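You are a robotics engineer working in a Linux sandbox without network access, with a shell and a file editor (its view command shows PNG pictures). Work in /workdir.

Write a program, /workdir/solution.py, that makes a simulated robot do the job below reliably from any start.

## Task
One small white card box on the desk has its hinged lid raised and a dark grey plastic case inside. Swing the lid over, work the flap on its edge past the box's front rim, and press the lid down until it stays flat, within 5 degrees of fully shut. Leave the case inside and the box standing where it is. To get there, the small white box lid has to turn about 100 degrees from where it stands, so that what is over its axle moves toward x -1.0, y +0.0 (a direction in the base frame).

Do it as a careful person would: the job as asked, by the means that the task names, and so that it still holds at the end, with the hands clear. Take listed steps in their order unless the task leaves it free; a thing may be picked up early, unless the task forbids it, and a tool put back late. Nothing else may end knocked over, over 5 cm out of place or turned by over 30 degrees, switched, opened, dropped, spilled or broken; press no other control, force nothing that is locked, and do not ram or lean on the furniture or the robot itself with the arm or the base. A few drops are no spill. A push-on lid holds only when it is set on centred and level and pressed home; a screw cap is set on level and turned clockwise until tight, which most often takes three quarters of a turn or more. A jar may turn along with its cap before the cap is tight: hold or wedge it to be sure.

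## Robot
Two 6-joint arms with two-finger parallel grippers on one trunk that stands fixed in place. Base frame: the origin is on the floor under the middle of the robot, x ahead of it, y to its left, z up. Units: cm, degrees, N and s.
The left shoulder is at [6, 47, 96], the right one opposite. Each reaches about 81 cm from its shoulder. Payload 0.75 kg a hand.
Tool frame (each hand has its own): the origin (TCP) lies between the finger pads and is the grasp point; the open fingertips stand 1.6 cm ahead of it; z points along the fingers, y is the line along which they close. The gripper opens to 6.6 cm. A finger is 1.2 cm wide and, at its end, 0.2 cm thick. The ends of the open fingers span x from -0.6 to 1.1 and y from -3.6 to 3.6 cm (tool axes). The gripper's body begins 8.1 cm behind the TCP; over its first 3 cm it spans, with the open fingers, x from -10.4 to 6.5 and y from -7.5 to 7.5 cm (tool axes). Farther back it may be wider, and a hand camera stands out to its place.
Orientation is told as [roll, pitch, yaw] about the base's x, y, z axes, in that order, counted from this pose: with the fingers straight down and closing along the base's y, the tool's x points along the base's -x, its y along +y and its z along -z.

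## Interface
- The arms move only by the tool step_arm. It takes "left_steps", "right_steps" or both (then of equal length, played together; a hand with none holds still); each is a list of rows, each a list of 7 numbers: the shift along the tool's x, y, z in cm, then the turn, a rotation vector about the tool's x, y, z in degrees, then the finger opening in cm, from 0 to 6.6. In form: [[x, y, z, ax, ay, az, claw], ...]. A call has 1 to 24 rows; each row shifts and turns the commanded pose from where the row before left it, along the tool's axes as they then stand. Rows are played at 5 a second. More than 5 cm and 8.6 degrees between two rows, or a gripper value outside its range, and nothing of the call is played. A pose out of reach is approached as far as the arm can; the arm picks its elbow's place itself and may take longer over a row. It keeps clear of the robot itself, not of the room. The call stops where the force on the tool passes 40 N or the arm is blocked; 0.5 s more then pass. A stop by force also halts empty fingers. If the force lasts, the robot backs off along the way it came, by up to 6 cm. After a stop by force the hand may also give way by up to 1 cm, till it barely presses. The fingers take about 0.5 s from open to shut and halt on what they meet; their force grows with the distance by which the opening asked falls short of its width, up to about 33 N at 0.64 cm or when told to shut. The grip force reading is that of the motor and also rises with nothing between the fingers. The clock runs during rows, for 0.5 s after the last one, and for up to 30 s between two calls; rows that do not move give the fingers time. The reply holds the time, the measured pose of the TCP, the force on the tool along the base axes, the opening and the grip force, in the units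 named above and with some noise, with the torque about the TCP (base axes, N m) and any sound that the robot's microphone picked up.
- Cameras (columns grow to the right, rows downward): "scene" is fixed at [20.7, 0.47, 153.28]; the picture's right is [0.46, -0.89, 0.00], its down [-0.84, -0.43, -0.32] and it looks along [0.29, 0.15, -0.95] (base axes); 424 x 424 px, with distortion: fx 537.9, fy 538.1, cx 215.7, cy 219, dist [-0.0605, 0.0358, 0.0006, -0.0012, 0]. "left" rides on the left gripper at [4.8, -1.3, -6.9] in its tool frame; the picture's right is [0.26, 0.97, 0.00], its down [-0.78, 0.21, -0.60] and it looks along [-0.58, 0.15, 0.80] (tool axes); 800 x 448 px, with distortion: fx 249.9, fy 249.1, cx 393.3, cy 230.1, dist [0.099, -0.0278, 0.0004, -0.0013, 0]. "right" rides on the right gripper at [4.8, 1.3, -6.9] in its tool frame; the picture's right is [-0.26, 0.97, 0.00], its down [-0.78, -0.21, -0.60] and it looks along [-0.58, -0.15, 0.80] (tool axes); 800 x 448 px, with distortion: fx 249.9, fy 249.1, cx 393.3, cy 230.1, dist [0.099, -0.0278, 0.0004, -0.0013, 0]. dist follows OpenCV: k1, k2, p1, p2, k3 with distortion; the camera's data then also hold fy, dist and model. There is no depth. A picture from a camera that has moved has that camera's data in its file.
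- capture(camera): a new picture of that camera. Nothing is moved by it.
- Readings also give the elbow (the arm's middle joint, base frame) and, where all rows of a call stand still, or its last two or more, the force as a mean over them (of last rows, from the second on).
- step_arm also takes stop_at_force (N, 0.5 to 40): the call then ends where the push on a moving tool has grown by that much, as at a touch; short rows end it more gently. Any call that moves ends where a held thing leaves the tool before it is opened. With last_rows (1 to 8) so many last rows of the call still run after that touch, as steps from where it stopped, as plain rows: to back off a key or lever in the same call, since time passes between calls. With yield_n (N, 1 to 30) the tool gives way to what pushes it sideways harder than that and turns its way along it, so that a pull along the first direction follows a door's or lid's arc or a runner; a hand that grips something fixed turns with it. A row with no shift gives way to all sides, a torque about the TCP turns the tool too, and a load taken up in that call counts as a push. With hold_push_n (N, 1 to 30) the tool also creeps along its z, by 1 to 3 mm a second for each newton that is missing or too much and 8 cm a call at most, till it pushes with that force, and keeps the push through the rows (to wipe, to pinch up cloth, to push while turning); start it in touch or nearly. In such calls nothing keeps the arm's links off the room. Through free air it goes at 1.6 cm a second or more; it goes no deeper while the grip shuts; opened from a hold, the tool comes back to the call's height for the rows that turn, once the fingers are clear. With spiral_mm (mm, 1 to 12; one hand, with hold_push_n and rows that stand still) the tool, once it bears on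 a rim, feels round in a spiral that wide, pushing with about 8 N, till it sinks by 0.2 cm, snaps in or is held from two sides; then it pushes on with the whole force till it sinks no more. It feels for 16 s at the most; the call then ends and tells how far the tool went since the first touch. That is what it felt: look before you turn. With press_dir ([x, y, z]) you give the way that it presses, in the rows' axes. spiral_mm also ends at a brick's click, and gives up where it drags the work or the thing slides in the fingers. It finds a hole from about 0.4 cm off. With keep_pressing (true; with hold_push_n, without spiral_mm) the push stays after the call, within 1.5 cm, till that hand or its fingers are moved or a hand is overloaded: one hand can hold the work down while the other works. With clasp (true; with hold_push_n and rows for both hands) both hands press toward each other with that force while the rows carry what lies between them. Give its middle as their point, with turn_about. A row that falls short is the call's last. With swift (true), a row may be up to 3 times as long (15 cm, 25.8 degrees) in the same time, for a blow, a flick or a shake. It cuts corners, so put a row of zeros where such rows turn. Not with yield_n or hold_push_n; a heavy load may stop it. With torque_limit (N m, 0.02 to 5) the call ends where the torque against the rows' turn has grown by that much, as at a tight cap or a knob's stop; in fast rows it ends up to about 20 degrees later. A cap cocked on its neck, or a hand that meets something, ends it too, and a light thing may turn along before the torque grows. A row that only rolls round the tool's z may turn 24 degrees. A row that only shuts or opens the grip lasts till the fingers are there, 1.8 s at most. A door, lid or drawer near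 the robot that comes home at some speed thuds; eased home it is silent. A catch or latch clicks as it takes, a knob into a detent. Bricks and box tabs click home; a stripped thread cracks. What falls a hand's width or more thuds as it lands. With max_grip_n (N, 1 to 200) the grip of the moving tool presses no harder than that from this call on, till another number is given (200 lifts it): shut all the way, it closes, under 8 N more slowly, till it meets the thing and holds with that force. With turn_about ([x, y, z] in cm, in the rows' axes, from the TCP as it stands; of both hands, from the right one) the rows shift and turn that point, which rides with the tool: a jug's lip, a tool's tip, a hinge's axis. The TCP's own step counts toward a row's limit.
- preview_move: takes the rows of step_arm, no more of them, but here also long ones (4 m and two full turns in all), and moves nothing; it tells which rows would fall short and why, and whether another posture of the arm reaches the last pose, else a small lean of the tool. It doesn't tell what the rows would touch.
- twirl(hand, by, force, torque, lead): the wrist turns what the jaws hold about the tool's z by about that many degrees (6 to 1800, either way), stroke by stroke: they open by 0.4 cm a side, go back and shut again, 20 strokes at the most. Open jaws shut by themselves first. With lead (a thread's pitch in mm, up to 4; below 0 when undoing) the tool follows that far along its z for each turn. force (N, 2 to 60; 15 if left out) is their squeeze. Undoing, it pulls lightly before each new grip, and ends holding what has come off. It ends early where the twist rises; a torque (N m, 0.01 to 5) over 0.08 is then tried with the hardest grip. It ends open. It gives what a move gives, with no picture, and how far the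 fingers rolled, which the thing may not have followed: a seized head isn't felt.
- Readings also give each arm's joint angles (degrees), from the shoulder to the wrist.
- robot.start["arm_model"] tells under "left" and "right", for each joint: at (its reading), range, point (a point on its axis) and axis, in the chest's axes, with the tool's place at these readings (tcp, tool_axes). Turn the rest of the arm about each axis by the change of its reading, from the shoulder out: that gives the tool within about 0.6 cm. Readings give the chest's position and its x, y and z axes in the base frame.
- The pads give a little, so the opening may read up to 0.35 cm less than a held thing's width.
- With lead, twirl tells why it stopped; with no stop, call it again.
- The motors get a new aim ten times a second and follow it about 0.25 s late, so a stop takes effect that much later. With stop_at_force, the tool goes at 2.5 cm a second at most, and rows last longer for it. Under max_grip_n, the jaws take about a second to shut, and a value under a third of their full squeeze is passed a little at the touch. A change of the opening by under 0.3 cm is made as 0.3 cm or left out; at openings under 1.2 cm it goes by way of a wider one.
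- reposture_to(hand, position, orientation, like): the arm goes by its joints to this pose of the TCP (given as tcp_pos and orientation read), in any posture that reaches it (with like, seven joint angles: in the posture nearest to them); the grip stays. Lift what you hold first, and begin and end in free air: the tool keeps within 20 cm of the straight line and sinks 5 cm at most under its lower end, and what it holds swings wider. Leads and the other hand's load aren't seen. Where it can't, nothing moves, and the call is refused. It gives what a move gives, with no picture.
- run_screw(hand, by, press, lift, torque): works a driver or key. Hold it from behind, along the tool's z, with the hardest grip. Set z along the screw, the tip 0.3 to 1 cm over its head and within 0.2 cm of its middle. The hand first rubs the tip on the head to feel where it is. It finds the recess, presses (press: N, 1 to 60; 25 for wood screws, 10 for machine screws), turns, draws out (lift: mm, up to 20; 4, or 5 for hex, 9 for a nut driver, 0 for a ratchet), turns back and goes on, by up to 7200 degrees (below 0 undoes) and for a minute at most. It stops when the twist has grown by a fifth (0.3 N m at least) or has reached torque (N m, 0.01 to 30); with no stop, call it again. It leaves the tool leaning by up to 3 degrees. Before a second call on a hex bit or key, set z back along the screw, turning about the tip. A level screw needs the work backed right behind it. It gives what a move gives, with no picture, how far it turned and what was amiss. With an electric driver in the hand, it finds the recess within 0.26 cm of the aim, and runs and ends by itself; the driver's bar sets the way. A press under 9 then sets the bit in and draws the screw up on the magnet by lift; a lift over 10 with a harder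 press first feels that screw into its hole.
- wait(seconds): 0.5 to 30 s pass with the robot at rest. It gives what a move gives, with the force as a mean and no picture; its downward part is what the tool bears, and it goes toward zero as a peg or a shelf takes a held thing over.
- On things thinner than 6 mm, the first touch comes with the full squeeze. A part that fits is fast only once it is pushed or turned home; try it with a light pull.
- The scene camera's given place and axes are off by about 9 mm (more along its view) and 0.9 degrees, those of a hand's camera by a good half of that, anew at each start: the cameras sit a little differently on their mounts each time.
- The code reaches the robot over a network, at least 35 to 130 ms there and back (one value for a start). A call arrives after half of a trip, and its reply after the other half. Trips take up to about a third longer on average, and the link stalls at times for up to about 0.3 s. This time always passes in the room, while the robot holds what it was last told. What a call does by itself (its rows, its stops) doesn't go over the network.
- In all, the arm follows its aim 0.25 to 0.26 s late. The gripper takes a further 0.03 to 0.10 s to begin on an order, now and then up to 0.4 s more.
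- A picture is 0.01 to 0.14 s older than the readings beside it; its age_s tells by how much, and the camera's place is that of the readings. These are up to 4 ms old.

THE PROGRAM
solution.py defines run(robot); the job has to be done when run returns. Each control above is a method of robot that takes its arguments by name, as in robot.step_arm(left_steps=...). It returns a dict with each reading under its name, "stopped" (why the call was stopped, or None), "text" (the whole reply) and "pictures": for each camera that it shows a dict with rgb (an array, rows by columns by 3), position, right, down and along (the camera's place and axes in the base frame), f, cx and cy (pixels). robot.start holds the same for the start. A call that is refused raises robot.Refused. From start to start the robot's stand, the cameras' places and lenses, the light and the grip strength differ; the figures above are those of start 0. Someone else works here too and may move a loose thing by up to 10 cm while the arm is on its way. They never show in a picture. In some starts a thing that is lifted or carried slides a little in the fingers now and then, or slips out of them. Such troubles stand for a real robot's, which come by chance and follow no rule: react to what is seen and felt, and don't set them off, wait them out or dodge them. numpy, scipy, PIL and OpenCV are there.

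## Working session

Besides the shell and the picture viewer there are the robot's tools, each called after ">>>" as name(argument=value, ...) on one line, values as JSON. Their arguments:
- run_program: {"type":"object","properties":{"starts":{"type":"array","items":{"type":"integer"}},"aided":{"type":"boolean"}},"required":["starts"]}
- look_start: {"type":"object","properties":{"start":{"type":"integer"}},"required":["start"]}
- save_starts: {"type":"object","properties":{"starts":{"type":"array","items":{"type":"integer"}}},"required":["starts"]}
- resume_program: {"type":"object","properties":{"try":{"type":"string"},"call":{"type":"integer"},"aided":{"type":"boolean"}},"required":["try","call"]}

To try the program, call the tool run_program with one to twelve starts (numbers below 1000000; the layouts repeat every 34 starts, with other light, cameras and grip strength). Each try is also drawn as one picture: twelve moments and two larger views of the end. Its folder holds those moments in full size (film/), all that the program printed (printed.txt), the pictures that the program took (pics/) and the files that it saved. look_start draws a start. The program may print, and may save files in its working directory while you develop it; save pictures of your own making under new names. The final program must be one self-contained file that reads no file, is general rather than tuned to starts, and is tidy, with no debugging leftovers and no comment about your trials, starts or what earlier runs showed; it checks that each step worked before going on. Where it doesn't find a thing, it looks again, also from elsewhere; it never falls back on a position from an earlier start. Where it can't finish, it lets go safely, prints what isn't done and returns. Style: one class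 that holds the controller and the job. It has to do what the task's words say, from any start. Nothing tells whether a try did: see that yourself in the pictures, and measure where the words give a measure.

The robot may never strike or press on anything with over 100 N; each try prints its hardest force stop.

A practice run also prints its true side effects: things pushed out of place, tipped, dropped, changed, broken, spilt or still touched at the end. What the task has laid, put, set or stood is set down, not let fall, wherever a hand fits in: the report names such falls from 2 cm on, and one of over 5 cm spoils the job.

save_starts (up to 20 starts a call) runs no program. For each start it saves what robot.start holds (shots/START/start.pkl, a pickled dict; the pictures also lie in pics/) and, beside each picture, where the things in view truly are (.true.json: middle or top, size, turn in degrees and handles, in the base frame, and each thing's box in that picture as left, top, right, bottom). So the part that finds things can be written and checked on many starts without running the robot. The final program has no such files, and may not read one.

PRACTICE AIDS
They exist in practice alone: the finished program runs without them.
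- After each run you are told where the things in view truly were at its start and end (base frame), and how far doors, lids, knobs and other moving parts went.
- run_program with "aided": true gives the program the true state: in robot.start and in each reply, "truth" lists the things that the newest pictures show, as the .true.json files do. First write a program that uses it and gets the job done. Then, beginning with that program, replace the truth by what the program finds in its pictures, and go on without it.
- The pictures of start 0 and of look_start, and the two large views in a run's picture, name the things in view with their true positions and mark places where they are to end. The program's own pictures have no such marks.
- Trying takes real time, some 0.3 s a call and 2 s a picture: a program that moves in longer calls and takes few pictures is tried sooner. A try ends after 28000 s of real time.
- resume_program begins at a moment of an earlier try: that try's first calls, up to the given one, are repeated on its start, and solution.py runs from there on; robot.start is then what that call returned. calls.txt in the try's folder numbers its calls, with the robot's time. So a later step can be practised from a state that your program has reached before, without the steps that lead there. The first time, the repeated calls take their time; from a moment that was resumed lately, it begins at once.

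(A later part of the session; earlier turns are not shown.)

View /workdir/runs/045_start4083/film.png

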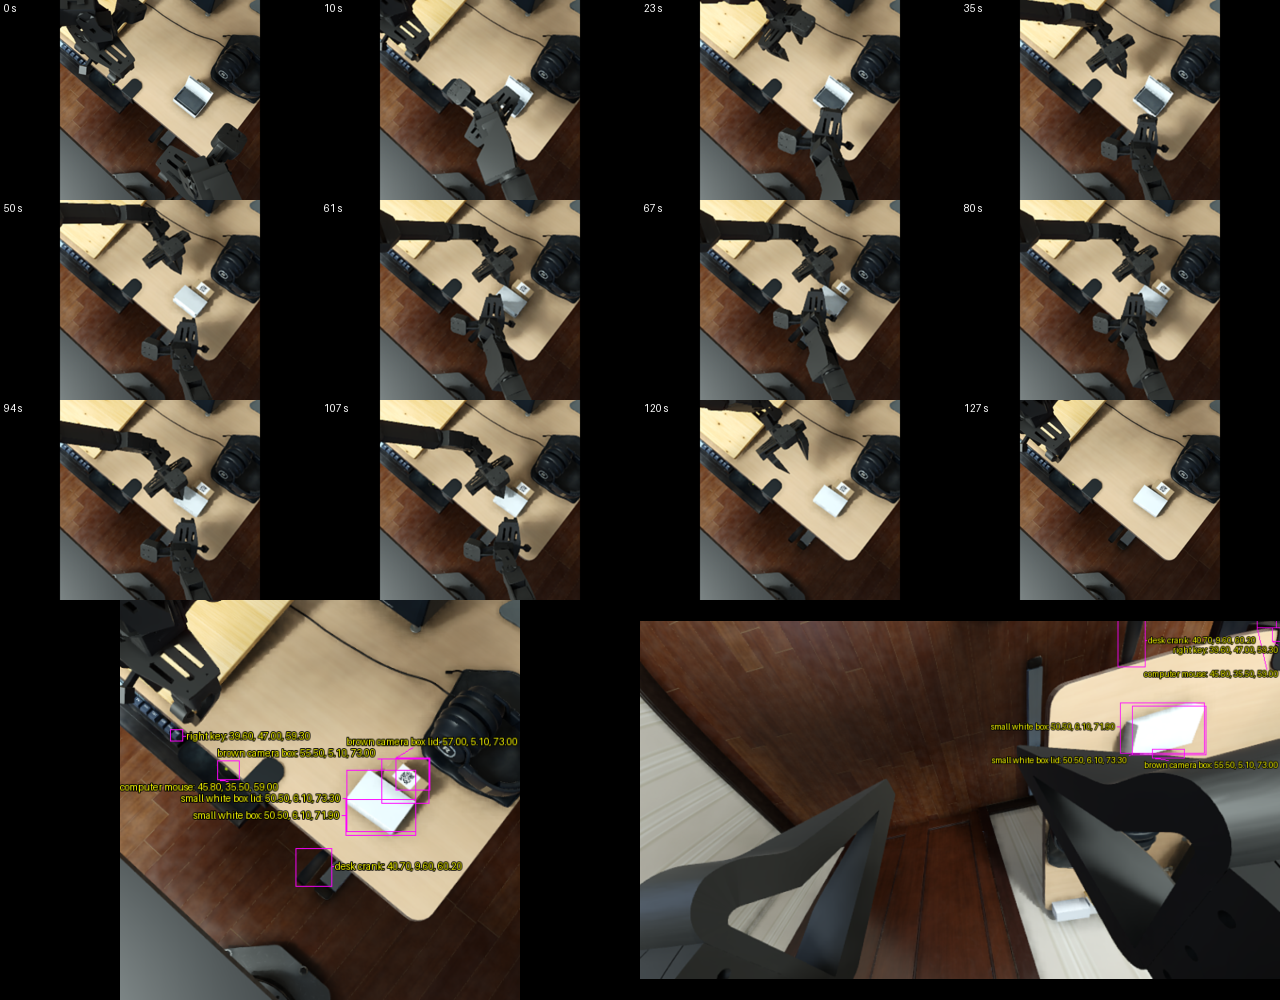

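>>> run_program(starts=[5100,5103,5106,5109,5112,5134,5137,5140,5115,5119,5124,5131])

```text
start 5100: the program ran to its end; ended at 113 s after 83 calls; force stops 0; side effects: none; picture: runs/046_start5100/film.png
truly, at the start (base frame, cm): small white box lid middle [54.0, 6.1, 76.4], turned to 99.6 degrees (shut 0.0, open 150.0); small white box tuck flap middle [54.1, 6.1, 79.5], turned to -36.6 degrees (shut -40.0, open 20.0); board case middle [50.5, 6.0, 72.0], turned -90.0 degrees; small white box middle [50.4, 6.0, 71.9], turned -90.0 degrees; brown camera box middle [55.5, 5.1, 73.0], turned -91.0 degrees; brown camera box lid middle [57.0, 5.1, 73.0], turned to -0.0 degrees (shut 0.0, open 150.0); desk crank middle [40.7, 9.6, 60.2], turned to -0.0 degrees (shut 0.0, open 14400.0); right clamp knob middle [42.7, 23.7, 63.7], turned to 0.0 degrees (shut 0.0, open 90.0); right speaker grille middle [81.1, 28.3, 84.9], turned -91.0 degrees; right ear cup middle [66.7, 3.1, 75.6], turned to 0.0 degrees (shut 0.0, open 25.0); computer mouse middle [45.8, 35.5, 59.0], turned -77.0 degrees; wooden writing slope middle [55.6, 62.4, 74.1], turned -89.0 degrees; headphones middle [69.6, -3.9, 74.4], turned -90.0 degrees; mouse mat middle [48.9, 35.4, 56.9], turned -90.0 degrees; page down key middle [45.3, 46.9, 59.7], slid to -0.0 (shut 0.0, open 0.4); right key middle [39.6, 47.0, 59.3], slid to -0.0 (shut 0.0, open 0.4)
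truly, at the end (base frame, cm): small white box lid middle [50.2, 6.3, 73.3], turned to -0.0 degrees (shut 0.0, open 150.0); small white box middle [50.2, 6.3, 71.9], turned -90.0 degrees; brown camera box middle [55.5, 5.1, 73.0], turned -91.0 degrees; brown camera box lid middle [57.0, 5.1, 73.0], turned to -0.0 degrees (shut 0.0, open 150.0); computer mouse middle [45.8, 35.5, 59.0], turned -77.0 degrees; desk crank middle [40.7, 9.6, 60.2], turned to -0.0 degrees (shut 0.0, open 14400.0)
truly, parts that move: small white box lid turns from 0 (shut) to 150 (open) degrees: 99.6 at the start, -0 to 99.6 on the way, -0 at the end; small white box tuck flap turns from -40 (shut) to 20 (open) degrees: -36.6 at the start, -36.9 to 16.9 on the way, -0.2 at the end; brown camera box lid turns from 0 (shut) to 150 (open) degrees: -0 at the start, -0 to -0 on the way, -0 at the end; desk crank turns from 0 (shut) to 14400 (open) degrees: -0 at the start, -0 to -0 on the way, -0 at the end; right clamp knob turns from 0 (shut) to 90 (open) degrees: 0 at the start, 0 to 0 on the way, 0 at the end; right ear cup turns from 0 (shut) to 25 (open) degrees: 0 at the start, 0 to 0 on the way, 0 at the end; page down key slides from 0 (shut) to 4 (open) mm: -0 at the start, -0 to -0 on the way, -0 at the end; right key slides from 0 (shut) to 4 (open) mm: -0 at the start, -0 to -0 on the way, -0 at the end
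The box is shut: its flap is inside and its lid 0.1 degrees from flat.

start 5103: the program ran to its end; ended at 124 s after 88 calls; force stops 0; side effects: none; picture: runs/046_start5103/film.png
truly, at the start (base frame, cm): small white box lid middle [54.0, 6.1, 76.4], turned to 99.6 degrees (shut 0.0, open 150.0); small white box tuck flap middle [54.1, 6.1, 79.5], turned to -36.6 degrees (shut -40.0, open 20.0); right speaker grille middle [81.1, 28.3, 84.9], turned -91.0 degrees; right clamp knob middle [42.7, 23.7, 63.7], turned to 0.0 degrees (shut 0.0, open 90.0); board case middle [50.5, 6.0, 72.0], turned -90.0 degrees; small white box middle [50.4, 6.0, 71.9], turned -90.0 degrees; brown camera box middle [55.5, 5.1, 73.0], turned -91.0 degrees; brown camera box lid middle [57.0, 5.1, 73.0], turned to -0.0 degrees (shut 0.0, open 150.0); wooden writing slope middle [55.6, 62.4, 74.1], turned -89.0 degrees; computer mouse middle [45.8, 35.5, 59.0], turned -77.0 degrees; right ear cup middle [66.7, 3.1, 75.6], turned to 0.0 degrees (shut 0.0, open 25.0); mouse mat middle [48.9, 35.4, 56.9], turned -90.0 degrees; right key middle [39.6, 47.0, 59.3], slid to -0.0 (shut 0.0, open 0.4); Up key middle [41.5, 48.9, 59.4], slid to -0.0 (shut 0.0, open 0.4); down key middle [39.6, 48.9, 59.3], slid to -0.0 (shut 0.0, open 0.4)
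truly, at the end (base frame, cm): small white box lid middle [50.6, 6.3, 73.3], turned to -0.0 degrees (shut 0.0, open 150.0); small white box middle [50.6, 6.3, 71.9], turned -89.0 degrees; brown camera box middle [55.5, 5.1, 73.0], turned -91.0 degrees; brown camera box lid middle [57.0, 5.1, 73.0], turned to -0.0 degrees (shut 0.0, open 150.0); computer mouse middle [45.8, 35.5, 59.0], turned -77.0 degrees; desk crank middle [40.7, 9.6, 60.2], turned to -0.0 degrees (shut 0.0, open 14400.0)
truly, parts that move: small white box lid turns from 0 (shut) to 150 (open) degrees: 99.6 at the start, -0 to 99.6 on the way, -0 at the end; small white box tuck flap turns from -40 (shut) to 20 (open) degrees: -36.6 at the start, -36.9 to 20 on the way, -0.2 at the end; right clamp knob turns from 0 (shut) to 90 (open) degrees: 0 at the start, 0 to 0 on the way, 0 at the end; brown camera box lid turns from 0 (shut) to 150 (open) degrees: -0 at the start, -0 to -0 on the way, -0 at the end; right ear cup turns from 0 (shut) to 25 (open) degrees: 0 at the start, 0 to 0 on the way, 0 at the end; right key slides from 0 (shut) to 4 (open) mm: -0 at the start, -0 to -0 on the way, -0 at the end; Up key slides from 0 (shut) to 4 (open) mm: -0 at the start, -0 to -0 on the way, -0 at the end; down key slides from 0 (shut) to 4 (open) mm: -0 at the start, -0 to -0 on the way, -0 at the end
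The box is shut: its flap is inside and its lid 0.4 degrees from flat.

start 5106: the program ran to its end; ended at 110 s after 84 calls; force stops 0; side effects: none; picture: runs/046_start5106/film.png
truly, at the start (base frame, cm): small white box lid middle [54.0, 6.1, 76.4], turned to 99.6 degrees (shut 0.0, open 150.0); small white box tuck flap middle [54.1, 6.1, 79.5], turned to -36.6 degrees (shut -40.0, open 20.0); board case middle [50.5, 6.0, 72.0], turned -90.0 degrees; small white box middle [50.4, 6.0, 71.9], turned -90.0 degrees; brown camera box middle [55.5, 5.1, 73.0], turned -91.0 degrees; brown camera box lid middle [57.0, 5.1, 73.0], turned to -0.0 degrees (shut 0.0, open 150.0); right ear cup middle [66.7, 3.1, 75.6], turned to 0.0 degrees (shut 0.0, open 25.0); headphones middle [69.6, -3.9, 74.4], turned -90.0 degrees; left ear cup middle [72.5, 3.1, 75.6], turned to -0.0 degrees (shut 0.0, open -25.0); desk crank middle [40.7, 9.6, 60.2], turned to -0.0 degrees (shut 0.0, open 14400.0); headphone pouch middle [74.5, 0.8, 71.2], turned -90.0 degrees
truly, at the end (base frame, cm): small white box lid middle [50.6, 6.5, 73.3], turned to -0.0 degrees (shut 0.0, open 150.0); small white box middle [50.6, 6.5, 71.9], turned -91.0 degrees; brown camera box middle [55.5, 5.1, 73.0], turned -91.0 degrees; brown camera box lid middle [57.0, 5.1, 73.0], turned to -0.0 degrees (shut 0.0, open 150.0); computer mouse middle [45.8, 35.5, 59.0], turned -77.0 degrees; desk crank middle [40.7, 9.6, 60.2], turned to -0.0 degrees (shut 0.0, open 14400.0)
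truly, parts that move: small white box lid turns from 0 (shut) to 150 (open) degrees: 99.6 at the start, -0 to 99.6 on the way, -0 at the end; small white box tuck flap turns from -40 (shut) to 20 (open) degrees: -36.6 at the start, -36.9 to 20 on the way, -0.2 at the end; brown camera box lid turns from 0 (shut) to 150 (open) degrees: -0 at the start, -0 to -0 on the way, -0 at the end; right ear cup turns from 0 (shut) to 25 (open) degrees: 0 at the start, 0 to 0 on the way, 0 at the end; left ear cup turns from 0 (shut) to -25 (open) degrees: -0 at the start, -0 to -0 on the way, -0 at the end; desk crank turns from 0 (shut) to 14400 (open) degrees: -0 at the start, -0 to -0 on the way, -0 at the end; right key slides from 0 (shut) to 4 (open) mm: -0 at the start, -0 to -0 on the way, -0 at the end; down key slides from 0 (shut) to 4 (open) mm: -0 at the start, -0 to -0 on the way, -0 at the end
The box is shut: its flap is inside and its lid 0.3 degrees from flat.

start 5109: the program ran to its end; ended at 112 s after 84 calls; force stops 0; side effects: none; picture: runs/046_start5109/film.png
truly, at the start (base frame, cm): small white box lid middle [54.0, 6.1, 76.4], turned to 99.6 degrees (shut 0.0, open 150.0); small white box tuck flap middle [54.1, 6.1, 79.5], turned to -36.6 degrees (shut -40.0, open 20.0); board case middle [50.5, 6.0, 72.0], turned -90.0 degrees; small white box middle [50.4, 6.0, 71.9], turned -90.0 degrees; brown camera box middle [55.5, 5.1, 73.0], turned -91.0 degrees; brown camera box lid middle [57.0, 5.1, 73.0], turned to -0.0 degrees (shut 0.0, open 150.0); right ear cup middle [66.7, 3.1, 75.6], turned to 0.0 degrees (shut 0.0, open 25.0); desk crank middle [40.7, 9.6, 60.2], turned to -0.0 degrees (shut 0.0, open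 14400.0); computer mouse middle [45.8, 35.5, 59.0], turned -77.0 degrees; right speaker grille middle [81.1, 28.3, 84.9], turned -91.0 degrees; mouse mat middle [48.9, 35.4, 56.9], turned -90.0 degrees; left ear cup middle [72.5, 3.1, 75.6], turned to -0.0 degrees (shut 0.0, open -25.0); headphones middle [69.6, -3.9, 74.4], turned -90.0 degrees; right key middle [39.6, 47.0, 59.3], slid to -0.0 (shut 0.0, open 0.4); Up key middle [41.5, 48.9, 59.4], slid to -0.0 (shut 0.0, open 0.4); down key middle [39.6, 48.9, 59.3], slid to -0.0 (shut 0.0, open 0.4)
truly, at the end (base frame, cm): small white box lid middle [50.6, 6.2, 73.3], turned to -0.0 degrees (shut 0.0, open 150.0); small white box middle [50.6, 6.2, 71.9], turned -89.0 degrees; brown camera box middle [55.5, 5.1, 73.0], turned -91.0 degrees; brown camera box lid middle [57.0, 5.1, 73.0], turned to -0.0 degrees (shut 0.0, open 150.0); computer mouse middle [45.8, 35.5, 59.0], turned -77.0 degrees; desk crank middle [40.7, 9.6, 60.2], turned to -0.0 degrees (shut 0.0, open 14400.0)
truly, parts that move: small white box lid turns from 0 (shut) to 150 (open) degrees: 99.6 at the start, -0 to 99.6 on the way, -0 at the end; small white box tuck flap turns from -40 (shut) to 20 (open) degrees: -36.6 at the start, -36.9 to 20 on the way, -0.2 at the end; brown camera box lid turns from 0 (shut) to 150 (open) degrees: -0 at the start, -0 to -0 on the way, -0 at the end; right ear cup turns from 0 (shut) to 25 (open) degrees: 0 at the start, 0 to 0 on the way, 0 at the end; desk crank turns from 0 (shut) to 14400 (open) degrees: -0 at the start, -0 to -0 on the way, -0 at the end; left ear cup turns from 0 (shut) to -25 (open) degrees: -0 at the start, -0 to -0 on the way, -0 at the end; right key slides from 0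 (shut) to 4 (open) mm: -0 at the start, -0 to -0 on the way, -0 at the end; Up key slides from 0 (shut) to 4 (open) mm: -0 at the start, -0 to -0 on the way, -0 at the end
The box is shut: its flap is inside and its lid 0.2 degrees from flat.

start 5112: the program ran to its end; ended at 219 s after 162 calls; force stops 0; side effects: none; picture: runs/046_start5112/film.png
truly, at the start (base frame, cm): small white box lid middle [54.0, 6.1, 76.4], turned to 99.6 degrees (shut 0.0, open 150.0); small white box tuck flap middle [54.1, 6.1, 79.5], turned to -36.6 degrees (shut -40.0, open 20.0); board case middle [50.5, 6.0, 72.0], turned -90.0 degrees; small white box middle [50.4, 6.0, 71.9], turned -90.0 degrees; brown camera box middle [55.5, 5.1, 73.0], turned -91.0 degrees; brown camera box lid middle [57.0, 5.1, 73.0], turned to -0.0 degrees (shut 0.0, open 150.0); right clamp knob middle [42.7, 23.7, 63.7], turned to 0.0 degrees (shut 0.0, open 90.0); desk crank middle [40.7, 9.6, 60.2], turned to -0.0 degrees (shut 0.0, open 14400.0); right ear cup middle [66.7, 3.1, 75.6], turned to 0.0 degrees (shut 0.0, open 25.0); computer mouse middle [45.8, 35.5, 59.0], turned -77.0 degrees; left ear cup middle [72.5, 3.1, 75.6], turned to -0.0 degrees (shut 0.0, open -25.0); mouse mat middle [48.9, 35.4, 56.9], turned -90.0 degrees
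truly, at the end (base frame, cm): small white box lid middle [51.7, 5.9, 73.3], turned to -0.0 degrees (shut 0.0, open 150.0); small white box middle [51.7, 5.9, 71.9], turned -85.0 degrees; brown camera box middle [56.4, 5.0, 73.0], turned -85.0 degrees; brown camera box lid middle [57.9, 5.2, 73.0], turned to -0.0 degrees (shut 0.0, open 150.0); computer mouse middle [45.8, 35.5, 59.0], turned -77.0 degrees; desk crank middle [40.7, 9.6, 60.2], turned to -0.0 degrees (shut 0.0, open 14400.0)
truly, parts that move: small white box lid turns from 0 (shut) to 150 (open) degrees: 99.6 at the start, -0 to 99.6 on the way, -0 at the end; small white box tuck flap turns from -40 (shut) to 20 (open) degrees: -36.6 at the start, -36.9 to 20 on the way, -0.2 at the end; brown camera box lid turns from 0 (shut) to 150 (open) degrees: -0 at the start, -0 to -0 on the way, -0 at the end; right clamp knob turns from 0 (shut) to 90 (open) degrees: 0 at the start, 0 to 0 on the way, 0 at the end; desk crank turns from 0 (shut) to 14400 (open) degrees: -0 at the start, -0 to -0 on the way, -0 at the end; right ear cup turns from 0 (shut) to 25 (open) degrees: 0 at the start, 0 to 0 on the way, 0 at the end; left ear cup turns from 0 (shut) to -25 (open) degrees: -0 at the start, -0 to -0 on the way, -0 at the end; right key slides from 0 (shut) to 4 (open) mm: -0 at the start, -0 to -0 on the way, -0 at the end
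The box is shut: its flap is inside and its lid 0.0 degrees from flat.

start 5134: the program ran to its end; ended at 111 s after 83 calls; force stops 0; side effects: none; picture: runs/046_start5134/film.png
truly, at the start (base frame, cm): small white box lid middle [54.0, 6.1, 76.4], turned to 99.6 degrees (shut 0.0, open 150.0); small white box tuck flap middle [54.1, 6.1, 79.5], turned to -36.6 degrees (shut -40.0, open 20.0); board case middle [50.5, 6.0, 72.0], turned -90.0 degrees; small white box middle [50.4, 6.0, 71.9], turned -90.0 degrees; brown camera box middle [55.5, 5.1, 73.0], turned -91.0 degrees; brown camera box lid middle [57.0, 5.1, 73.0], turned to -0.0 degrees (shut 0.0, open 150.0); right ear cup middle [66.7, 3.1, 75.6], turned to 0.0 degrees (shut 0.0, open 25.0); desk crank middle [40.7, 9.6, 60.2], turned to -0.0 degrees (shut 0.0, open 14400.0); computer mouse middle [45.8, 35.5, 59.0], turned -77.0 degrees; left ear cup middle [72.5, 3.1, 75.6], turned to -0.0 degrees (shut 0.0, open -25.0); mouse mat middle [48.9, 35.4, 56.9], turned -90.0 degrees; right speaker grille middle [81.1, 28.3, 84.9], turned -91.0 degrees; headphones middle [69.6, -3.9, 74.4], turned -90.0 degrees; right key middle [39.6, 47.0, 59.3], slid to -0.0 (shut 0.0, open 0.4); Up key middle [41.5, 48.9, 59.4], slid to -0.0 (shut 0.0, open 0.4); down key middle [39.6, 48.9, 59.3], slid to -0.0 (shut 0.0, open 0.4)
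truly, at the end (base frame, cm): small white box lid middle [50.5, 6.2, 73.3], turned to -0.0 degrees (shut 0.0, open 150.0); small white box middle [50.5, 6.2, 71.9], turned -89.0 degrees; brown camera box middle [55.5, 5.1, 73.0], turned -91.0 degrees; brown camera box lid middle [57.0, 5.1, 73.0], turned to -0.0 degrees (shut 0.0, open 150.0); computer mouse middle [45.8, 35.5, 59.0], turned -77.0 degrees; desk crank middle [40.7, 9.6, 60.2], turned to -0.0 degrees (shut 0.0, open 14400.0); right key middle [39.6, 47.0, 59.3], slid to -0.0 (shut 0.0, open 0.4)
truly, parts that move: small white box lid turns from 0 (shut) to 150 (open) degrees: 99.6 at the start, -0 to 99.6 on the way, -0 at the end; small white box tuck flap turns from -40 (shut) to 20 (open) degrees: -36.6 at the start, -36.9 to 20 on the way, -0.2 at the end; brown camera box lid turns from 0 (shut) to 150 (open) degrees: -0 at the start, -0 to -0 on the way, -0 at the end; right ear cup turns from 0 (shut) to 25 (open) degrees: 0 at the start, 0 to 0 on the way, 0 at the end; desk crank turns from 0 (shut) to 14400 (open) degrees: -0 at the start, -0 to -0 on the way, -0 at the end; left ear cup turns from 0 (shut) to -25 (open) degrees: -0 at the start, -0 to -0 on the way, -0 at the end; right key slides from 0 (shut) to 4 (open) mm: -0 at the start, -0 to -0 on the way, -0 at the end; Up key slides from 0 (shut) to 4 (open) mm: -0 at the start, -0 to -0 on the way, -0 at the end
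The box is shut: its flap is inside and its lid 0.0 degrees from flat.

start 5137: the program ran to its end; ended at 126 s after 86 calls; force stops 0; side effects: none; picture: runs/046_start5137/film.png
truly, at the start (base frame, cm): small white box lid middle [54.0, 6.1, 76.4], turned to 99.6 degrees (shut 0.0, open 150.0); small white box tuck flap middle [54.1, 6.1, 79.5], turned to -36.6 degrees (shut -40.0, open 20.0); board case middle [50.5, 6.0, 72.0], turned -90.0 degrees; small white box middle [50.4, 6.0, 71.9], turned -90.0 degrees; brown camera box middle [55.5, 5.1, 73.0], turned -91.0 degrees; brown camera box lid middle [57.0, 5.1, 73.0], turned to -0.0 degrees (shut 0.0, open 150.0); desk crank middle [40.7, 9.6, 60.2], turned to -0.0 degrees (shut 0.0, open 14400.0); right ear cup middle [66.7, 3.1, 75.6], turned to 0.0 degrees (shut 0.0, open 25.0); headphones middle [69.6, -3.9, 74.4], turned -90.0 degrees; computer mouse middle [45.8, 35.5, 59.0], turned -77.0 degrees; left ear cup middle [72.5, 3.1, 75.6], turned to -0.0 degrees (shut 0.0, open -25.0)
truly, at the end (base frame, cm): small white box lid middle [50.6, 6.0, 73.3], turned to -0.0 degrees (shut 0.0, open 150.0); small white box middle [50.6, 6.0, 71.9], turned -86.0 degrees; brown camera box middle [55.5, 5.1, 73.0], turned -90.0 degrees; brown camera box lid middle [57.0, 5.1, 73.0], turned to -0.0 degrees (shut 0.0, open 150.0); computer mouse middle [45.8, 35.5, 59.0], turned -77.0 degrees; desk crank middle [40.7, 9.6, 60.2], turned to -0.0 degrees (shut 0.0, open 14400.0); right key middle [39.6, 47.0, 59.3], slid to -0.0 (shut 0.0, open 0.4)
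truly, parts that move: small white box lid turns from 0 (shut) to 150 (open) degrees: 99.6 at the start, -0 to 99.6 on the way, -0 at the end; small white box tuck flap turns from -40 (shut) to 20 (open) degrees: -36.6 at the start, -36.9 to 20 on the way, -0.2 at the end; brown camera box lid turns from 0 (shut) to 150 (open) degrees: -0 at the start, -0 to -0 on the way, -0 at the end; desk crank turns from 0 (shut) to 14400 (open) degrees: -0 at the start, -0 to -0 on the way, -0 at the end; right ear cup turns from 0 (shut) to 25 (open) degrees: 0 at the start, 0 to 0 on the way, 0 at the end; left ear cup turns from 0 (shut) to -25 (open) degrees: -0 at the start, -0 to -0 on the way, -0 at the end; right key slides from 0 (shut) to 4 (open) mm: -0 at the start, -0 to -0 on the way, -0 at the end
The box is shut: its flap is inside and its lid 0.1 degrees from flat.

start 5140: the program ran to its end; ended at 109 s after 80 calls; force stops 0; side effects: none; picture: runs/046_start5140/film.png
truly, at the start (base frame, cm): small white box lid middle [54.0, 6.1, 76.4], turned to 99.6 degrees (shut 0.0, open 150.0); small white box tuck flap middle [54.1, 6.1, 79.5], turned to -36.6 degrees (shut -40.0, open 20.0); board case middle [50.5, 6.0, 72.0], turned -90.0 degrees; small white box middle [50.4, 6.0, 71.9], turned -90.0 degrees; brown camera box middle [55.5, 5.1, 73.0], turned -91.0 degrees; brown camera box lid middle [57.0, 5.1, 73.0], turned to -0.0 degrees (shut 0.0, open 150.0); headphones middle [69.6, -3.9, 74.4], turned -90.0 degrees; right ear cup middle [66.7, 3.1, 75.6], turned to 0.0 degrees (shut 0.0, open 25.0); desk crank middle [40.7, 9.6, 60.2], turned to -0.0 degrees (shut 0.0, open 14400.0); left ear cup middle [72.5,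 3.1, 75.6], turned to -0.0 degrees (shut 0.0, open -25.0); computer mouse middle [45.8, 35.5, 59.0], turned -77.0 degrees; headphone pouch middle [74.5, 0.8, 71.2], turned -90.0 degrees
truly, at the end (base frame, cm): small white box lid middle [50.8, 6.2, 73.3], turned to 0.2 degrees (shut 0.0, open 150.0); small white box middle [50.8, 6.2, 71.9], turned -88.0 degrees; brown camera box middle [55.5, 5.1, 73.0], turned -91.0 degrees; brown camera box lid middle [57.0, 5.1, 73.0], turned to -0.0 degrees (shut 0.0, open 150.0); computer mouse middle [45.8, 35.5, 59.0], turned -77.0 degrees; desk crank middle [40.7, 9.6, 60.2], turned to -0.0 degrees (shut 0.0, open 14400.0)
truly, parts that move: small white box lid turns from 0 (shut) to 150 (open) degrees: 99.6 at the start, 0.2 to 99.6 on the way, 0.2 at the end; small white box tuck flap turns from -40 (shut) to 20 (open) degrees: -36.6 at the start, -36.9 to 20 on the way, 0 at the end; brown camera box lid turns from 0 (shut) to 150 (open) degrees: -0 at the start, -0 to -0 on the way, -0 at the end; right ear cup turns from 0 (shut) to 25 (open) degrees: 0 at the start, 0 to 0 on the way, 0 at the end; desk crank turns from 0 (shut) to 14400 (open) degrees: -0 at the start, -0 to -0 on the way, -0 at the end; left ear cup turns from 0 (shut) to -25 (open) degrees: -0 at the start, -0 to -0 on the way, -0 at the end; right key slides from 0 (shut) to 4 (open) mm: -0 at the start, -0 to -0 on the way, -0 at the end; down key slides from 0 (shut) to 4 (open) mm: -0 at the start, -0 to -0 on the way, -0 at the end
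The box is shut: its flap is inside and its lid 0.0 degrees from flat.

start 5115: the program ran to its end; ended at 117 s after 82 calls; force stops 0; side effects: none; picture: runs/046_start5115/film.png
truly, at the start (base frame, cm): small white box lid middle [49.0, -3.9, 76.4], turned to 99.6 degrees (shut 0.0, open 150.0); small white box tuck flap middle [49.1, -3.9, 79.5], turned to -36.6 degrees (shut -40.0, open 20.0); board case middle [45.5, -4.0, 72.0], turned -90.0 degrees; small white box middle [45.4, -4.0, 71.9], turned -90.0 degrees; brown camera box middle [50.5, -4.9, 73.0], turned -91.0 degrees; brown camera box lid middle [52.0, -4.9, 73.0], turned to -0.0 degrees (shut 0.0, open 150.0); right ear cup middle [61.7, -6.9, 75.6], turned to 0.0 degrees (shut 0.0, open 25.0); headphones middle [64.6, -13.9, 74.4], turned -90.0 degrees; desk crank middle [35.7, -0.4, 60.2], turned to -0.0 degrees (shut 0.0, open 14400.0); computer mouse middle [40.8, 25.5, 59.0], turned -77.0 degrees; left ear cup middle [67.5, -6.9, 75.6], turned to -0.0 degrees (shut 0.0, open -25.0); right speaker grille middle [76.1, 18.3, 84.9], turned -91.0 degrees; mouse mat middle [43.9, 25.4, 56.9], turned -90.0 degrees; right key middle [34.6, 37.0, 59.3], slid to -0.0 (shut 0.0, open 0.4); headphone pouch middle [69.5, -9.2, 71.2], turned -90.0 degrees; Up key middle [36.5, 38.9, 59.4], slid to -0.0 (shut 0.0, open 0.4)
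truly, at the end (base frame, cm): small white box lid middle [45.5, -3.9, 73.3], turned to -0.0 degrees (shut 0.0, open 150.0); brown camera box middle [50.5, -4.9, 73.0], turned -91.0 degrees; small white box middle [45.5, -3.9, 71.9], turned -87.0 degrees; wooden writing slope middle [50.7, 52.4, 74.1], turned -89.0 degrees; brown camera box lid middle [52.0, -4.9, 73.0], turned to -0.0 degrees (shut 0.0, open 150.0); headphones middle [64.6, -13.9, 74.4], turned -90.0 degrees; right ear cup middle [61.7, -6.9, 75.6], turned to 0.0 degrees (shut 0.0, open 25.0); computer mouse middle [40.8, 25.5, 59.0], turned -77.0 degrees; right key middle [34.6, 37.0, 59.3], slid to -0.0 (shut 0.0, open 0.4); Up key middle [36.5, 38.9, 59.4], slid to -0.0 (shut 0.0, open 0.4); down key middle [34.6, 38.9, 59.3], slid to -0.0 (shut 0.0, open 0.4); left key middle [34.6, 40.8, 59.3], slid to -0.0 (shut 0.0, open 0.4); right ctrl key middle [34.6, 43.4, 59.3], slid to -0.0 (shut 0.0, open 0.4); right speaker grille middle [76.1, 18.3, 84.9], turned -91.0 degrees; mouse mat middle [43.9, 25.4, 56.9], turned -90.0 degrees; left ear cup middle [67.5, -6.9, 75.6], turned to -0.0 degrees (shut 0.0, open -25.0)
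truly, parts that move: small white box lid turns from 0 (shut) to 150 (open) degrees: 99.6 at the start, -0 to 99.6 on the way, -0 at the end; small white box tuck flap turns from -40 (shut) to 20 (open) degrees: -36.6 at the start, -36.9 to 20 on the way, -0.2 at the end; brown camera box lid turns from 0 (shut) to 150 (open) degrees: -0 at the start, -0 to -0 on the way, -0 at the end; right ear cup turns from 0 (shut) to 25 (open) degrees: 0 at the start, 0 to 0 on the way, 0 at the end; desk crank turns from 0 (shut) to 14400 (open) degrees: -0 at the start, -0 to -0 on the way, -0 at the end; left ear cup turns from 0 (shut) to -25 (open) degrees: -0 at the start, -0 to -0 on the way, -0 at the end; right key slides from 0 (shut) to 4 (open) mm: -0 at the start, -0 to -0 on the way, -0 at the end; Up key slides from 0 (shut) to 4 (open) mm: -0 at the start, -0 to -0 on the way, -0 at the end
The box is shut: its flap is inside and its lid 0.1 degrees from flat.

start 5119: the program ran to its end; ended at 114 s after 80 calls; force stops 0; side effects: none; picture: runs/046_start5119/film.png
truly, at the start (base frame, cm): small white box lid middle [49.0, -3.9, 76.4], turned to 99.6 degrees (shut 0.0, open 150.0); small white box tuck flap middle [49.1, -3.9, 79.5], turned to -36.6 degrees (shut -40.0, open 20.0); board case middle [45.5, -4.0, 72.0], turned -90.0 degrees; small white box middle [45.4, -4.0, 71.9], turned -90.0 degrees; brown camera box middle [50.5, -4.9, 73.0], turned -91.0 degrees; brown camera box lid middle [52.0, -4.9, 73.0], turned to -0.0 degrees (shut 0.0, open 150.0); headphones middle [64.6, -13.9, 74.4], turned -90.0 degrees; right ear cup middle [61.7, -6.9, 75.6], turned to 0.0 degrees (shut 0.0, open 25.0); left ear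 cup middle [67.5, -6.9, 75.6], turned to -0.0 degrees (shut 0.0, open -25.0); desk crank middle [35.7, -0.4, 60.2], turned to -0.0 degrees (shut 0.0, open 14400.0); headphone pouch middle [69.5, -9.1, 71.2], turned -90.0 degrees; computer mouse middle [40.8, 25.5, 59.0], turned -77.0 degrees; right speaker grille middle [76.1, 18.3, 84.9], turned -91.0 degrees; mouse mat middle [43.9, 25.4, 56.9], turned -90.0 degrees
truly, at the end (base frame, cm): small white box lid middle [45.4, -3.7, 73.3], turned to -0.0 degrees (shut 0.0, open 150.0); brown camera box middle [50.5, -4.9, 73.0], turned -91.0 degrees; small white box middle [45.4, -3.7, 71.9], turned -90.0 degrees; brown camera box lid middle [52.0, -4.9, 73.0], turned to -0.0 degrees (shut 0.0, open 150.0); wooden writing slope middle [50.6, 52.4, 74.1], turned -89.0 degrees; headphones middle [64.6, -13.9, 74.4], turned -90.0 degrees; right ear cup middle [61.7, -6.9, 75.6], turned to 0.0 degrees (shut 0.0, open 25.0); computer mouse middle [40.8, 25.5, 59.0], turned -77.0 degrees; right speaker grille middle [76.1, 18.3, 84.9], turned -91.0 degrees; mouse mat middle [43.9, 25.4, 56.9], turned -90.0 degrees; left ear cup middle [67.5, -6.9, 75.6], turned to -0.0 degrees (shut 0.0, open -25.0)
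truly, parts that move: small white box lid turns from 0 (shut) to 150 (open) degrees: 99.6 at the start, -0 to 99.6 on the way, -0 at the end; small white box tuck flap turns from -40 (shut) to 20 (open) degrees: -36.6 at the start, -36.9 to 20 on the way, -0.2 at the end; brown camera box lid turns from 0 (shut) to 150 (open) degrees: -0 at the start, -0 to -0 on the way, -0 at the end; right ear cup turns from 0 (shut) to 25 (open) degrees: 0 at the start, 0 to 0 on the way, 0 at the end; left ear cup turns from 0 (shut) to -25 (open) degrees: -0 at the start, -0 to -0 on the way, -0 at the end; desk crank turns from 0 (shut) to 14400 (open) degrees: -0 at the start, -0 to -0 on the way, -0 at the end; right key slides from 0 (shut) to 4 (open) mm: -0 at the start, -0 to -0 on the way, -0 at the end; down key slides from 0 (shut) to 4 (open) mm: -0 at the start, -0 to -0 on the way, -0 at the end
The box is shut: its flap is inside and its lid 0.1 degrees from flat.

start 5124: the program ran to its end; ended at 114 s after 80 calls; force stops 0; side effects: none; picture: runs/046_start5124/film.png
truly, at the start (base frame, cm): small white box lid middle [49.0, 1.1, 76.4], turned to 99.6 degrees (shut 0.0, open 150.0); small white box tuck flap middle [49.1, 1.1, 79.5], turned to -36.6 degrees (shut -40.0, open 20.0); board case middle [45.5, 1.0, 72.0], turned -90.0 degrees; small white box middle [45.4, 1.0, 71.9], turned -90.0 degrees; brown camera box middle [50.5, 0.1, 73.0], turned -91.0 degrees; brown camera box lid middle [52.0, 0.1, 73.0], turned to -0.0 degrees (shut 0.0, open 150.0); right ear cup middle [61.7, -1.9, 75.6], turned to 0.0 degrees (shut 0.0, open 25.0); headphones middle [64.6, -8.9, 74.4], turned -90.0 degrees; right speaker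 grille middle [76.1, 23.3, 84.9], turned -91.0 degrees; left ear cup middle [67.5, -1.9, 75.6], turned to -0.0 degrees (shut 0.0, open -25.0); desk crank middle [35.7, 4.6, 60.2], turned to -0.0 degrees (shut 0.0, open 14400.0)
truly, at the end (base frame, cm): small white box lid middle [45.6, 1.2, 73.3], turned to -0.0 degrees (shut 0.0, open 150.0); small white box middle [45.6, 1.2, 71.9], turned -89.0 degrees; brown camera box middle [50.5, 0.1, 73.0], turned -91.0 degrees; brown camera box lid middle [52.0, 0.1, 73.0], turned to -0.0 degrees (shut 0.0, open 150.0); headphones middle [64.6, -8.9, 74.4], turned -90.0 degrees; right speaker grille middle [76.1, 23.3, 84.9], turned -91.0 degrees; mouse mat middle [43.9, 30.4, 56.9], turned -90.0 degrees; right ear cup middle [61.7, -1.9, 75.6], turned to 0.0 degrees (shut 0.0, open 25.0)
truly, parts that move: small white box lid turns from 0 (shut) to 150 (open) degrees: 99.6 at the start, -0 to 99.6 on the way, -0 at the end; small white box tuck flap turns from -40 (shut) to 20 (open) degrees: -36.6 at the start, -36.9 to 20 on the way, -0.2 at the end; brown camera box lid turns from 0 (shut) to 150 (open) degrees: -0 at the start, -0 to -0 on the way, -0 at the end; right ear cup turns from 0 (shut) to 25 (open) degrees: 0 at the start, 0 to 0 on the way, 0 at the end; left ear cup turns from 0 (shut) to -25 (open) degrees: -0 at the start, -0 to -0 on the way, -0 at the end; desk crank turns from 0 (shut) to 14400 (open) degrees: -0 at the start, -0 to -0 on the way, -0 at the end; right key slides from 0 (shut) to 4 (open) mm: -0 at the start, -0 to -0 on the way, -0 at the end; down key slides from 0 (shut) to 4 (open) mm: -0 at the start, -0 to -0 on the way, -0 at the end
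The box is shut: its flap is inside and its lid 0.0 degrees from flat.

start 5131: the program ran to its end; ended at 115 s after 84 calls; force stops 0; side effects: none; picture: runs/046_start5131/film.png
truly, at the start (base frame, cm): small white box lid middle [49.0, 1.1, 76.4], turned to 99.6 degrees (shut 0.0, open 150.0); small white box tuck flap middle [49.1, 1.1, 79.5], turned to -36.6 degrees (shut -40.0, open 20.0); board case middle [45.5, 1.0, 72.0], turned -90.0 degrees; brown camera box middle [50.5, 0.1, 73.0], turned -91.0 degrees; small white box middle [45.4, 1.0, 71.9], turned -90.0 degrees; brown camera box lid middle [52.0, 0.1, 73.0], turned to -0.0 degrees (shut 0.0, open 150.0); right ear cup middle [61.7, -1.9, 75.6], turned to 0.0 degrees (shut 0.0, open 25.0); headphones middle [64.6, -8.9, 74.4], turned -90.0 degrees; left ear cup middle [67.5, -1.9, 75.6], turned to -0.0 degrees (shut 0.0, open -25.0); headphone pouch middle [69.5, -4.2, 71.2], turned -90.0 degrees; desk crank middle [35.7, 4.6, 60.2], turned to -0.0 degrees (shut 0.0, open 14400.0)
truly, at the end (base frame, cm): small white box lid middle [46.0, 0.7, 73.3], turned to -0.0 degrees (shut 0.0, open 150.0); small white box middle [46.0, 0.7, 71.9], turned -83.0 degrees; brown camera box middle [50.7, 0.1, 73.0], turned -86.0 degrees; computer mouse middle [40.8, 30.5, 59.0], turned -77.0 degrees; wooden writing slope middle [50.7, 57.4, 74.1], turned -89.0 degrees; brown camera box lid middle [52.2, 0.2, 73.0], turned to -0.0 degrees (shut 0.0, open 150.0); headphones middle [64.6, -8.9, 74.4], turned -90.0 degrees; right speaker grille middle [76.1, 23.3, 84.9], turned -91.0 degrees; right key middle [34.6, 42.0, 59.3], slid to -0.0 (shut 0.0, open 0.4); Up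 key middle [36.5, 43.9, 59.4], slid to -0.0 (shut 0.0, open 0.4); down key middle [34.6, 43.9, 59.3], slid to -0.0 (shut 0.0, open 0.4); mouse mat middle [43.9, 30.4, 56.9], turned -90.0 degrees; right ear cup middle [61.7, -1.9, 75.6], turned to 0.0 degrees (shut 0.0, open 25.0); left key middle [34.6, 45.8, 59.3], slid to -0.0 (shut 0.0, open 0.4)
truly, parts that move: small white box lid turns from 0 (shut) to 150 (open) degrees: 99.6 at the start, -0 to 99.6 on the way, -0 at the end; small white box tuck flap turns from -40 (shut) to 20 (open) degrees: -36.6 at the start, -36.9 to 20 on the way, -0.2 at the end; brown camera box lid turns from 0 (shut) to 150 (open) degrees: -0 at the start, -0 to -0 on the way, -0 at the end; right ear cup turns from 0 (shut) to 25 (open) degrees: 0 at the start, 0 to 0 on the way, 0 at the end; left ear cup turns from 0 (shut) to -25 (open) degrees: -0 at the start, -0 to -0 on the way, -0 at the end; desk crank turns from 0 (shut) to 14400 (open) degrees: -0 at the start, -0 to -0 on the way, -0 at the end; right key slides from 0 (shut) to 4 (open) mm: -0 at the start, -0 to -0 on the way, -0 at the end; Up key slides from 0 (shut) to 4 (open) mm: -0 at the start, -0 to -0 on the way, -0 at the end
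The box is shut: its flap is inside and its lid 0.5 degrees from flat.
```

View /workdir/runs/046_start5112/film.png

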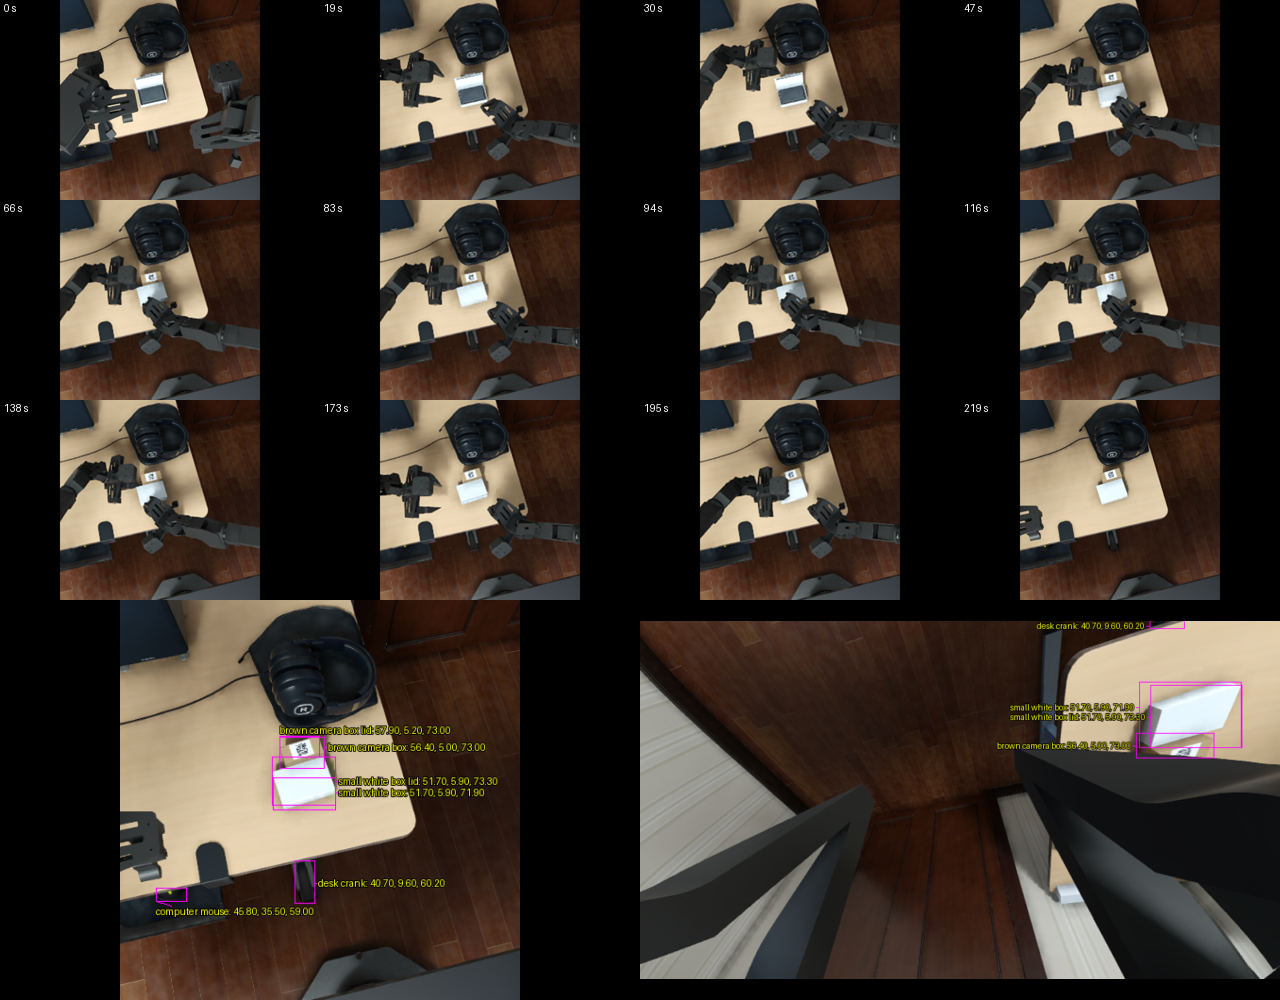

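```bash
cd /workdir; ls runs/046_start5112 runs/046_start5112/pics | head -120 | tr '\n' ' '; echo; cut -c1-150 runs/046_start5112/calls.txt | sed -n 1,170p | awk 'NR%1==0' | cut -c1-60 | paste - - - | head -60; grep -il thud runs/04[56]_*/* 2>/dev/null; cat dev/seq.py; cmp solution.py dev/final_v2.py && echo same
```

```text
runs/046_start5112: calls.txt film film.png pics printed.txt solution.py  runs/046_start5112/pics: 000_left.json 000_left.png 000_right.json 000_right.png 000_scene.json 000_scene.png 003_scene.json 003_scene.png 005_right.json 005_right.png 008_left.json 008_left.png 010_right.json 010_right.png 014_left.json 014_left.png 016_right.json 016_right.png 017_left.json 017_left.png 022_left.json 022_left.png 026_right.json 026_right.png 029_right.json 029_right.png 032_left.json 032_left.png 035_right.json 035_right.png 037_right.json 037_right.png 039_right.json 039_right.png 042_right.json 042_right.png 044_right.json 044_right.png 046_right.json 046_right.png 049_right.json 049_right.png 051_right.json 051_right.png 053_right.json 053_right.png 055_right.json 055_right.png 058_right.json 058_right.png 067_right.json 067_right.png 068_left.json 068_left.png 073_left.json 073_left.png 075_right.json 075_right.png 077_right.json 077_right.png 080_right.json 080_right.png 082_right.json 082_right.png 084_right.json 084_right.png 087_right.json 087_right.png 089_right.json 089_right.png 091_right.json 091_right.png 094_right.json 094_right.png 097_right.json 097_right.png 099_right.json 099_right.png 101_right.json 101_right.png 104_right.json 104_right.png 106_right.json 106_right.png 115_right.json 115_right.png 116_left.json 116_left.png 120_left.json 120_left.png 123_right.json 123_right.png 125_right.json 125_right.png 127_right.json 127_right.png 129_right.json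 129_right.png 131_right.json 131_right.png 134_right.json 134_right.png 136_right.json 136_right.png 138_right.json 138_right.png 140_right.json 140_right.png 142_right.json 142_right.png 145_right.json 
1 2.2 s step_arm	2 3.5 s step_arm	3 3.6 s capture
4 8.3 s step_arm	5 8.4 s capture	6 12.0 s step_arm
7 12.0 s capture	8 13.7 s step_arm	9 13.8 s capture
10 16.9 s step_arm	11 18.7 s step_arm	12 18.7 s capture
13 21.8 s step_arm	14 21.8 s capture	15 22.7 s capture
16 24.9 s step_arm	17 26.4 s step_arm	18 27.8 s step_arm
19 27.9 s capture	20 29.9 s step_arm	21 34.5 s step_arm
22 34.6 s capture	23 36.5 s step_arm	24 36.5 s capture
25 38.0 s step_arm	26 39.5 s step_arm	27 39.6 s capture
28 41.8 s step_arm	29 41.9 s capture	30 43.5 s step_arm
31 43.6 s capture	32 44.6 s step_arm	33 44.7 s capture
34 46.9 s step_arm	35 47.0 s capture	36 48.6 s step_arm
37 48.7 s capture	38 49.9 s step_arm	39 50.0 s capture
40 52.4 s step_arm	41 52.5 s capture	42 54.3 s step_arm
43 54.3 s capture	44 55.7 s step_arm	45 55.8 s capture
46 57.2 s step_arm	47 57.3 s capture	48 59.9 s step_arm
49 60.0 s capture	50 62.7 s step_arm	51 66.3 s step_arm
52 67.6 s step_arm	53 69.4 s step_arm	54 71.0 s step_arm
55 72.3 s step_arm	56 72.4 s capture	57 73.3 s capture
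58 75.3 s step_arm	59 76.3 s step_arm	60 77.8 s step_arm
61 77.8 s capture	62 80.1 s step_arm	63 80.1 s capture
64 81.8 s step_arm	65 81.8 s capture	66 82.9 s step_arm
67 82.9 s capture	68 85.2 s step_arm	69 85.2 s capture
70 87.5 s step_arm	71 87.5 s capture	72 88.8 s step_arm
73 88.8 s capture	74 90.8 s step_arm	75 90.9 s capture
76 92.3 s step_arm	77 92.3 s capture	78 94.5 s step_arm
79 94.5 s capture	80 102.5 s step_arm	81 102.6 s capture
82 104.5 s step_arm	83 104.6 s capture	84 106.8 s step_arm
85 106.8 s capture	86 108.3 s step_arm	87 108.3 s capture
88 110.3 s step_arm	89 110.4 s capture	90 113.0 s step_arm
91 116.3 s step_arm	92 118.0 s step_arm	93 119.8 s step_arm
94 121.2 s step_arm	95 122.5 s step_arm	96 122.5 s capture
97 123.3 s capture	98 125.6 s step_arm	99 126.5 s step_arm
100 127.9 s step_arm	101 127.9 s capture	102 130.2 s step_arm
103 130.2 s capture	104 131.9 s step_arm	105 131.9 s capture
106 133.0 s step_arm	107 133.0 s capture	108 134.1 s step_arm
109 134.1 s capture	110 136.4 s step_arm	111 136.4 s capture
112 138.5 s step_arm	113 138.5 s capture	114 139.6 s step_arm
115 139.6 s capture	116 141.7 s step_arm	117 141.7 s capture
118 143.1 s step_arm	119 143.1 s capture	120 145.5 s step_arm
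121 145.5 s capture	122 154.1 s step_arm	123 154.2 s capture
124 156.1 s step_arm	125 156.2 s capture	126 158.2 s step_arm
127 158.2 s capture	128 160.4 s step_arm	129 160.5 s capture
130 163.7 s step_arm	131 167.0 s step_arm	132 168.5 s step_arm
133 170.3 s step_arm	134 171.7 s step_arm	135 173.1 s step_arm
136 173.1 s capture	137 177.8 s capture	138 179.8 s step_arm
139 179.9 s capture	140 181.4 s step_arm	141 184.1 s step_arm
142 184.2 s capture	143 188.0 s step_arm	144 188.1 s capture
145 190.3 s step_arm	146 190.4 s capture	147 192.0 s step_arm
148 192.1 s capture	149 195.0 s step_arm	150 195.0 s capture
151 198.4 s step_arm	152 199.2 s step_arm	153 201.0 s step_arm
154 202.3 s step_arm	155 202.4 s capture	156 203.1 s capture
157 205.6 s step_arm	158 207.2 s step_arm	159 211.9 s step_arm
160 212.9 s step_arm	161 214.3 s step_arm	162 218.6 s step_arm
runs/045_start4089/film.png
import sys,cv2,numpy as np,glob
d=sys.argv[1]; ims=[]
for n in sys.argv[2:]:
    f=glob.glob(f'{d}/pics/{int(n):03d}_*.png')[0]; im=cv2.imread(f)
    im=im[:300,200:600].copy() if im.shape[1]==800 else cv2.resize(im,(400,300))
    cv2.putText(im,f[-13:-4],(5,20),0,0.6,(0,255,255),2); ims.append(im)
while len(ims)%4: ims.append(ims[0]*0)
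cv2.imwrite('/tmp/m.png',np.vstack([np.hstack(ims[i:i+4]) for i in range(0,len(ims),4)]))
same
```

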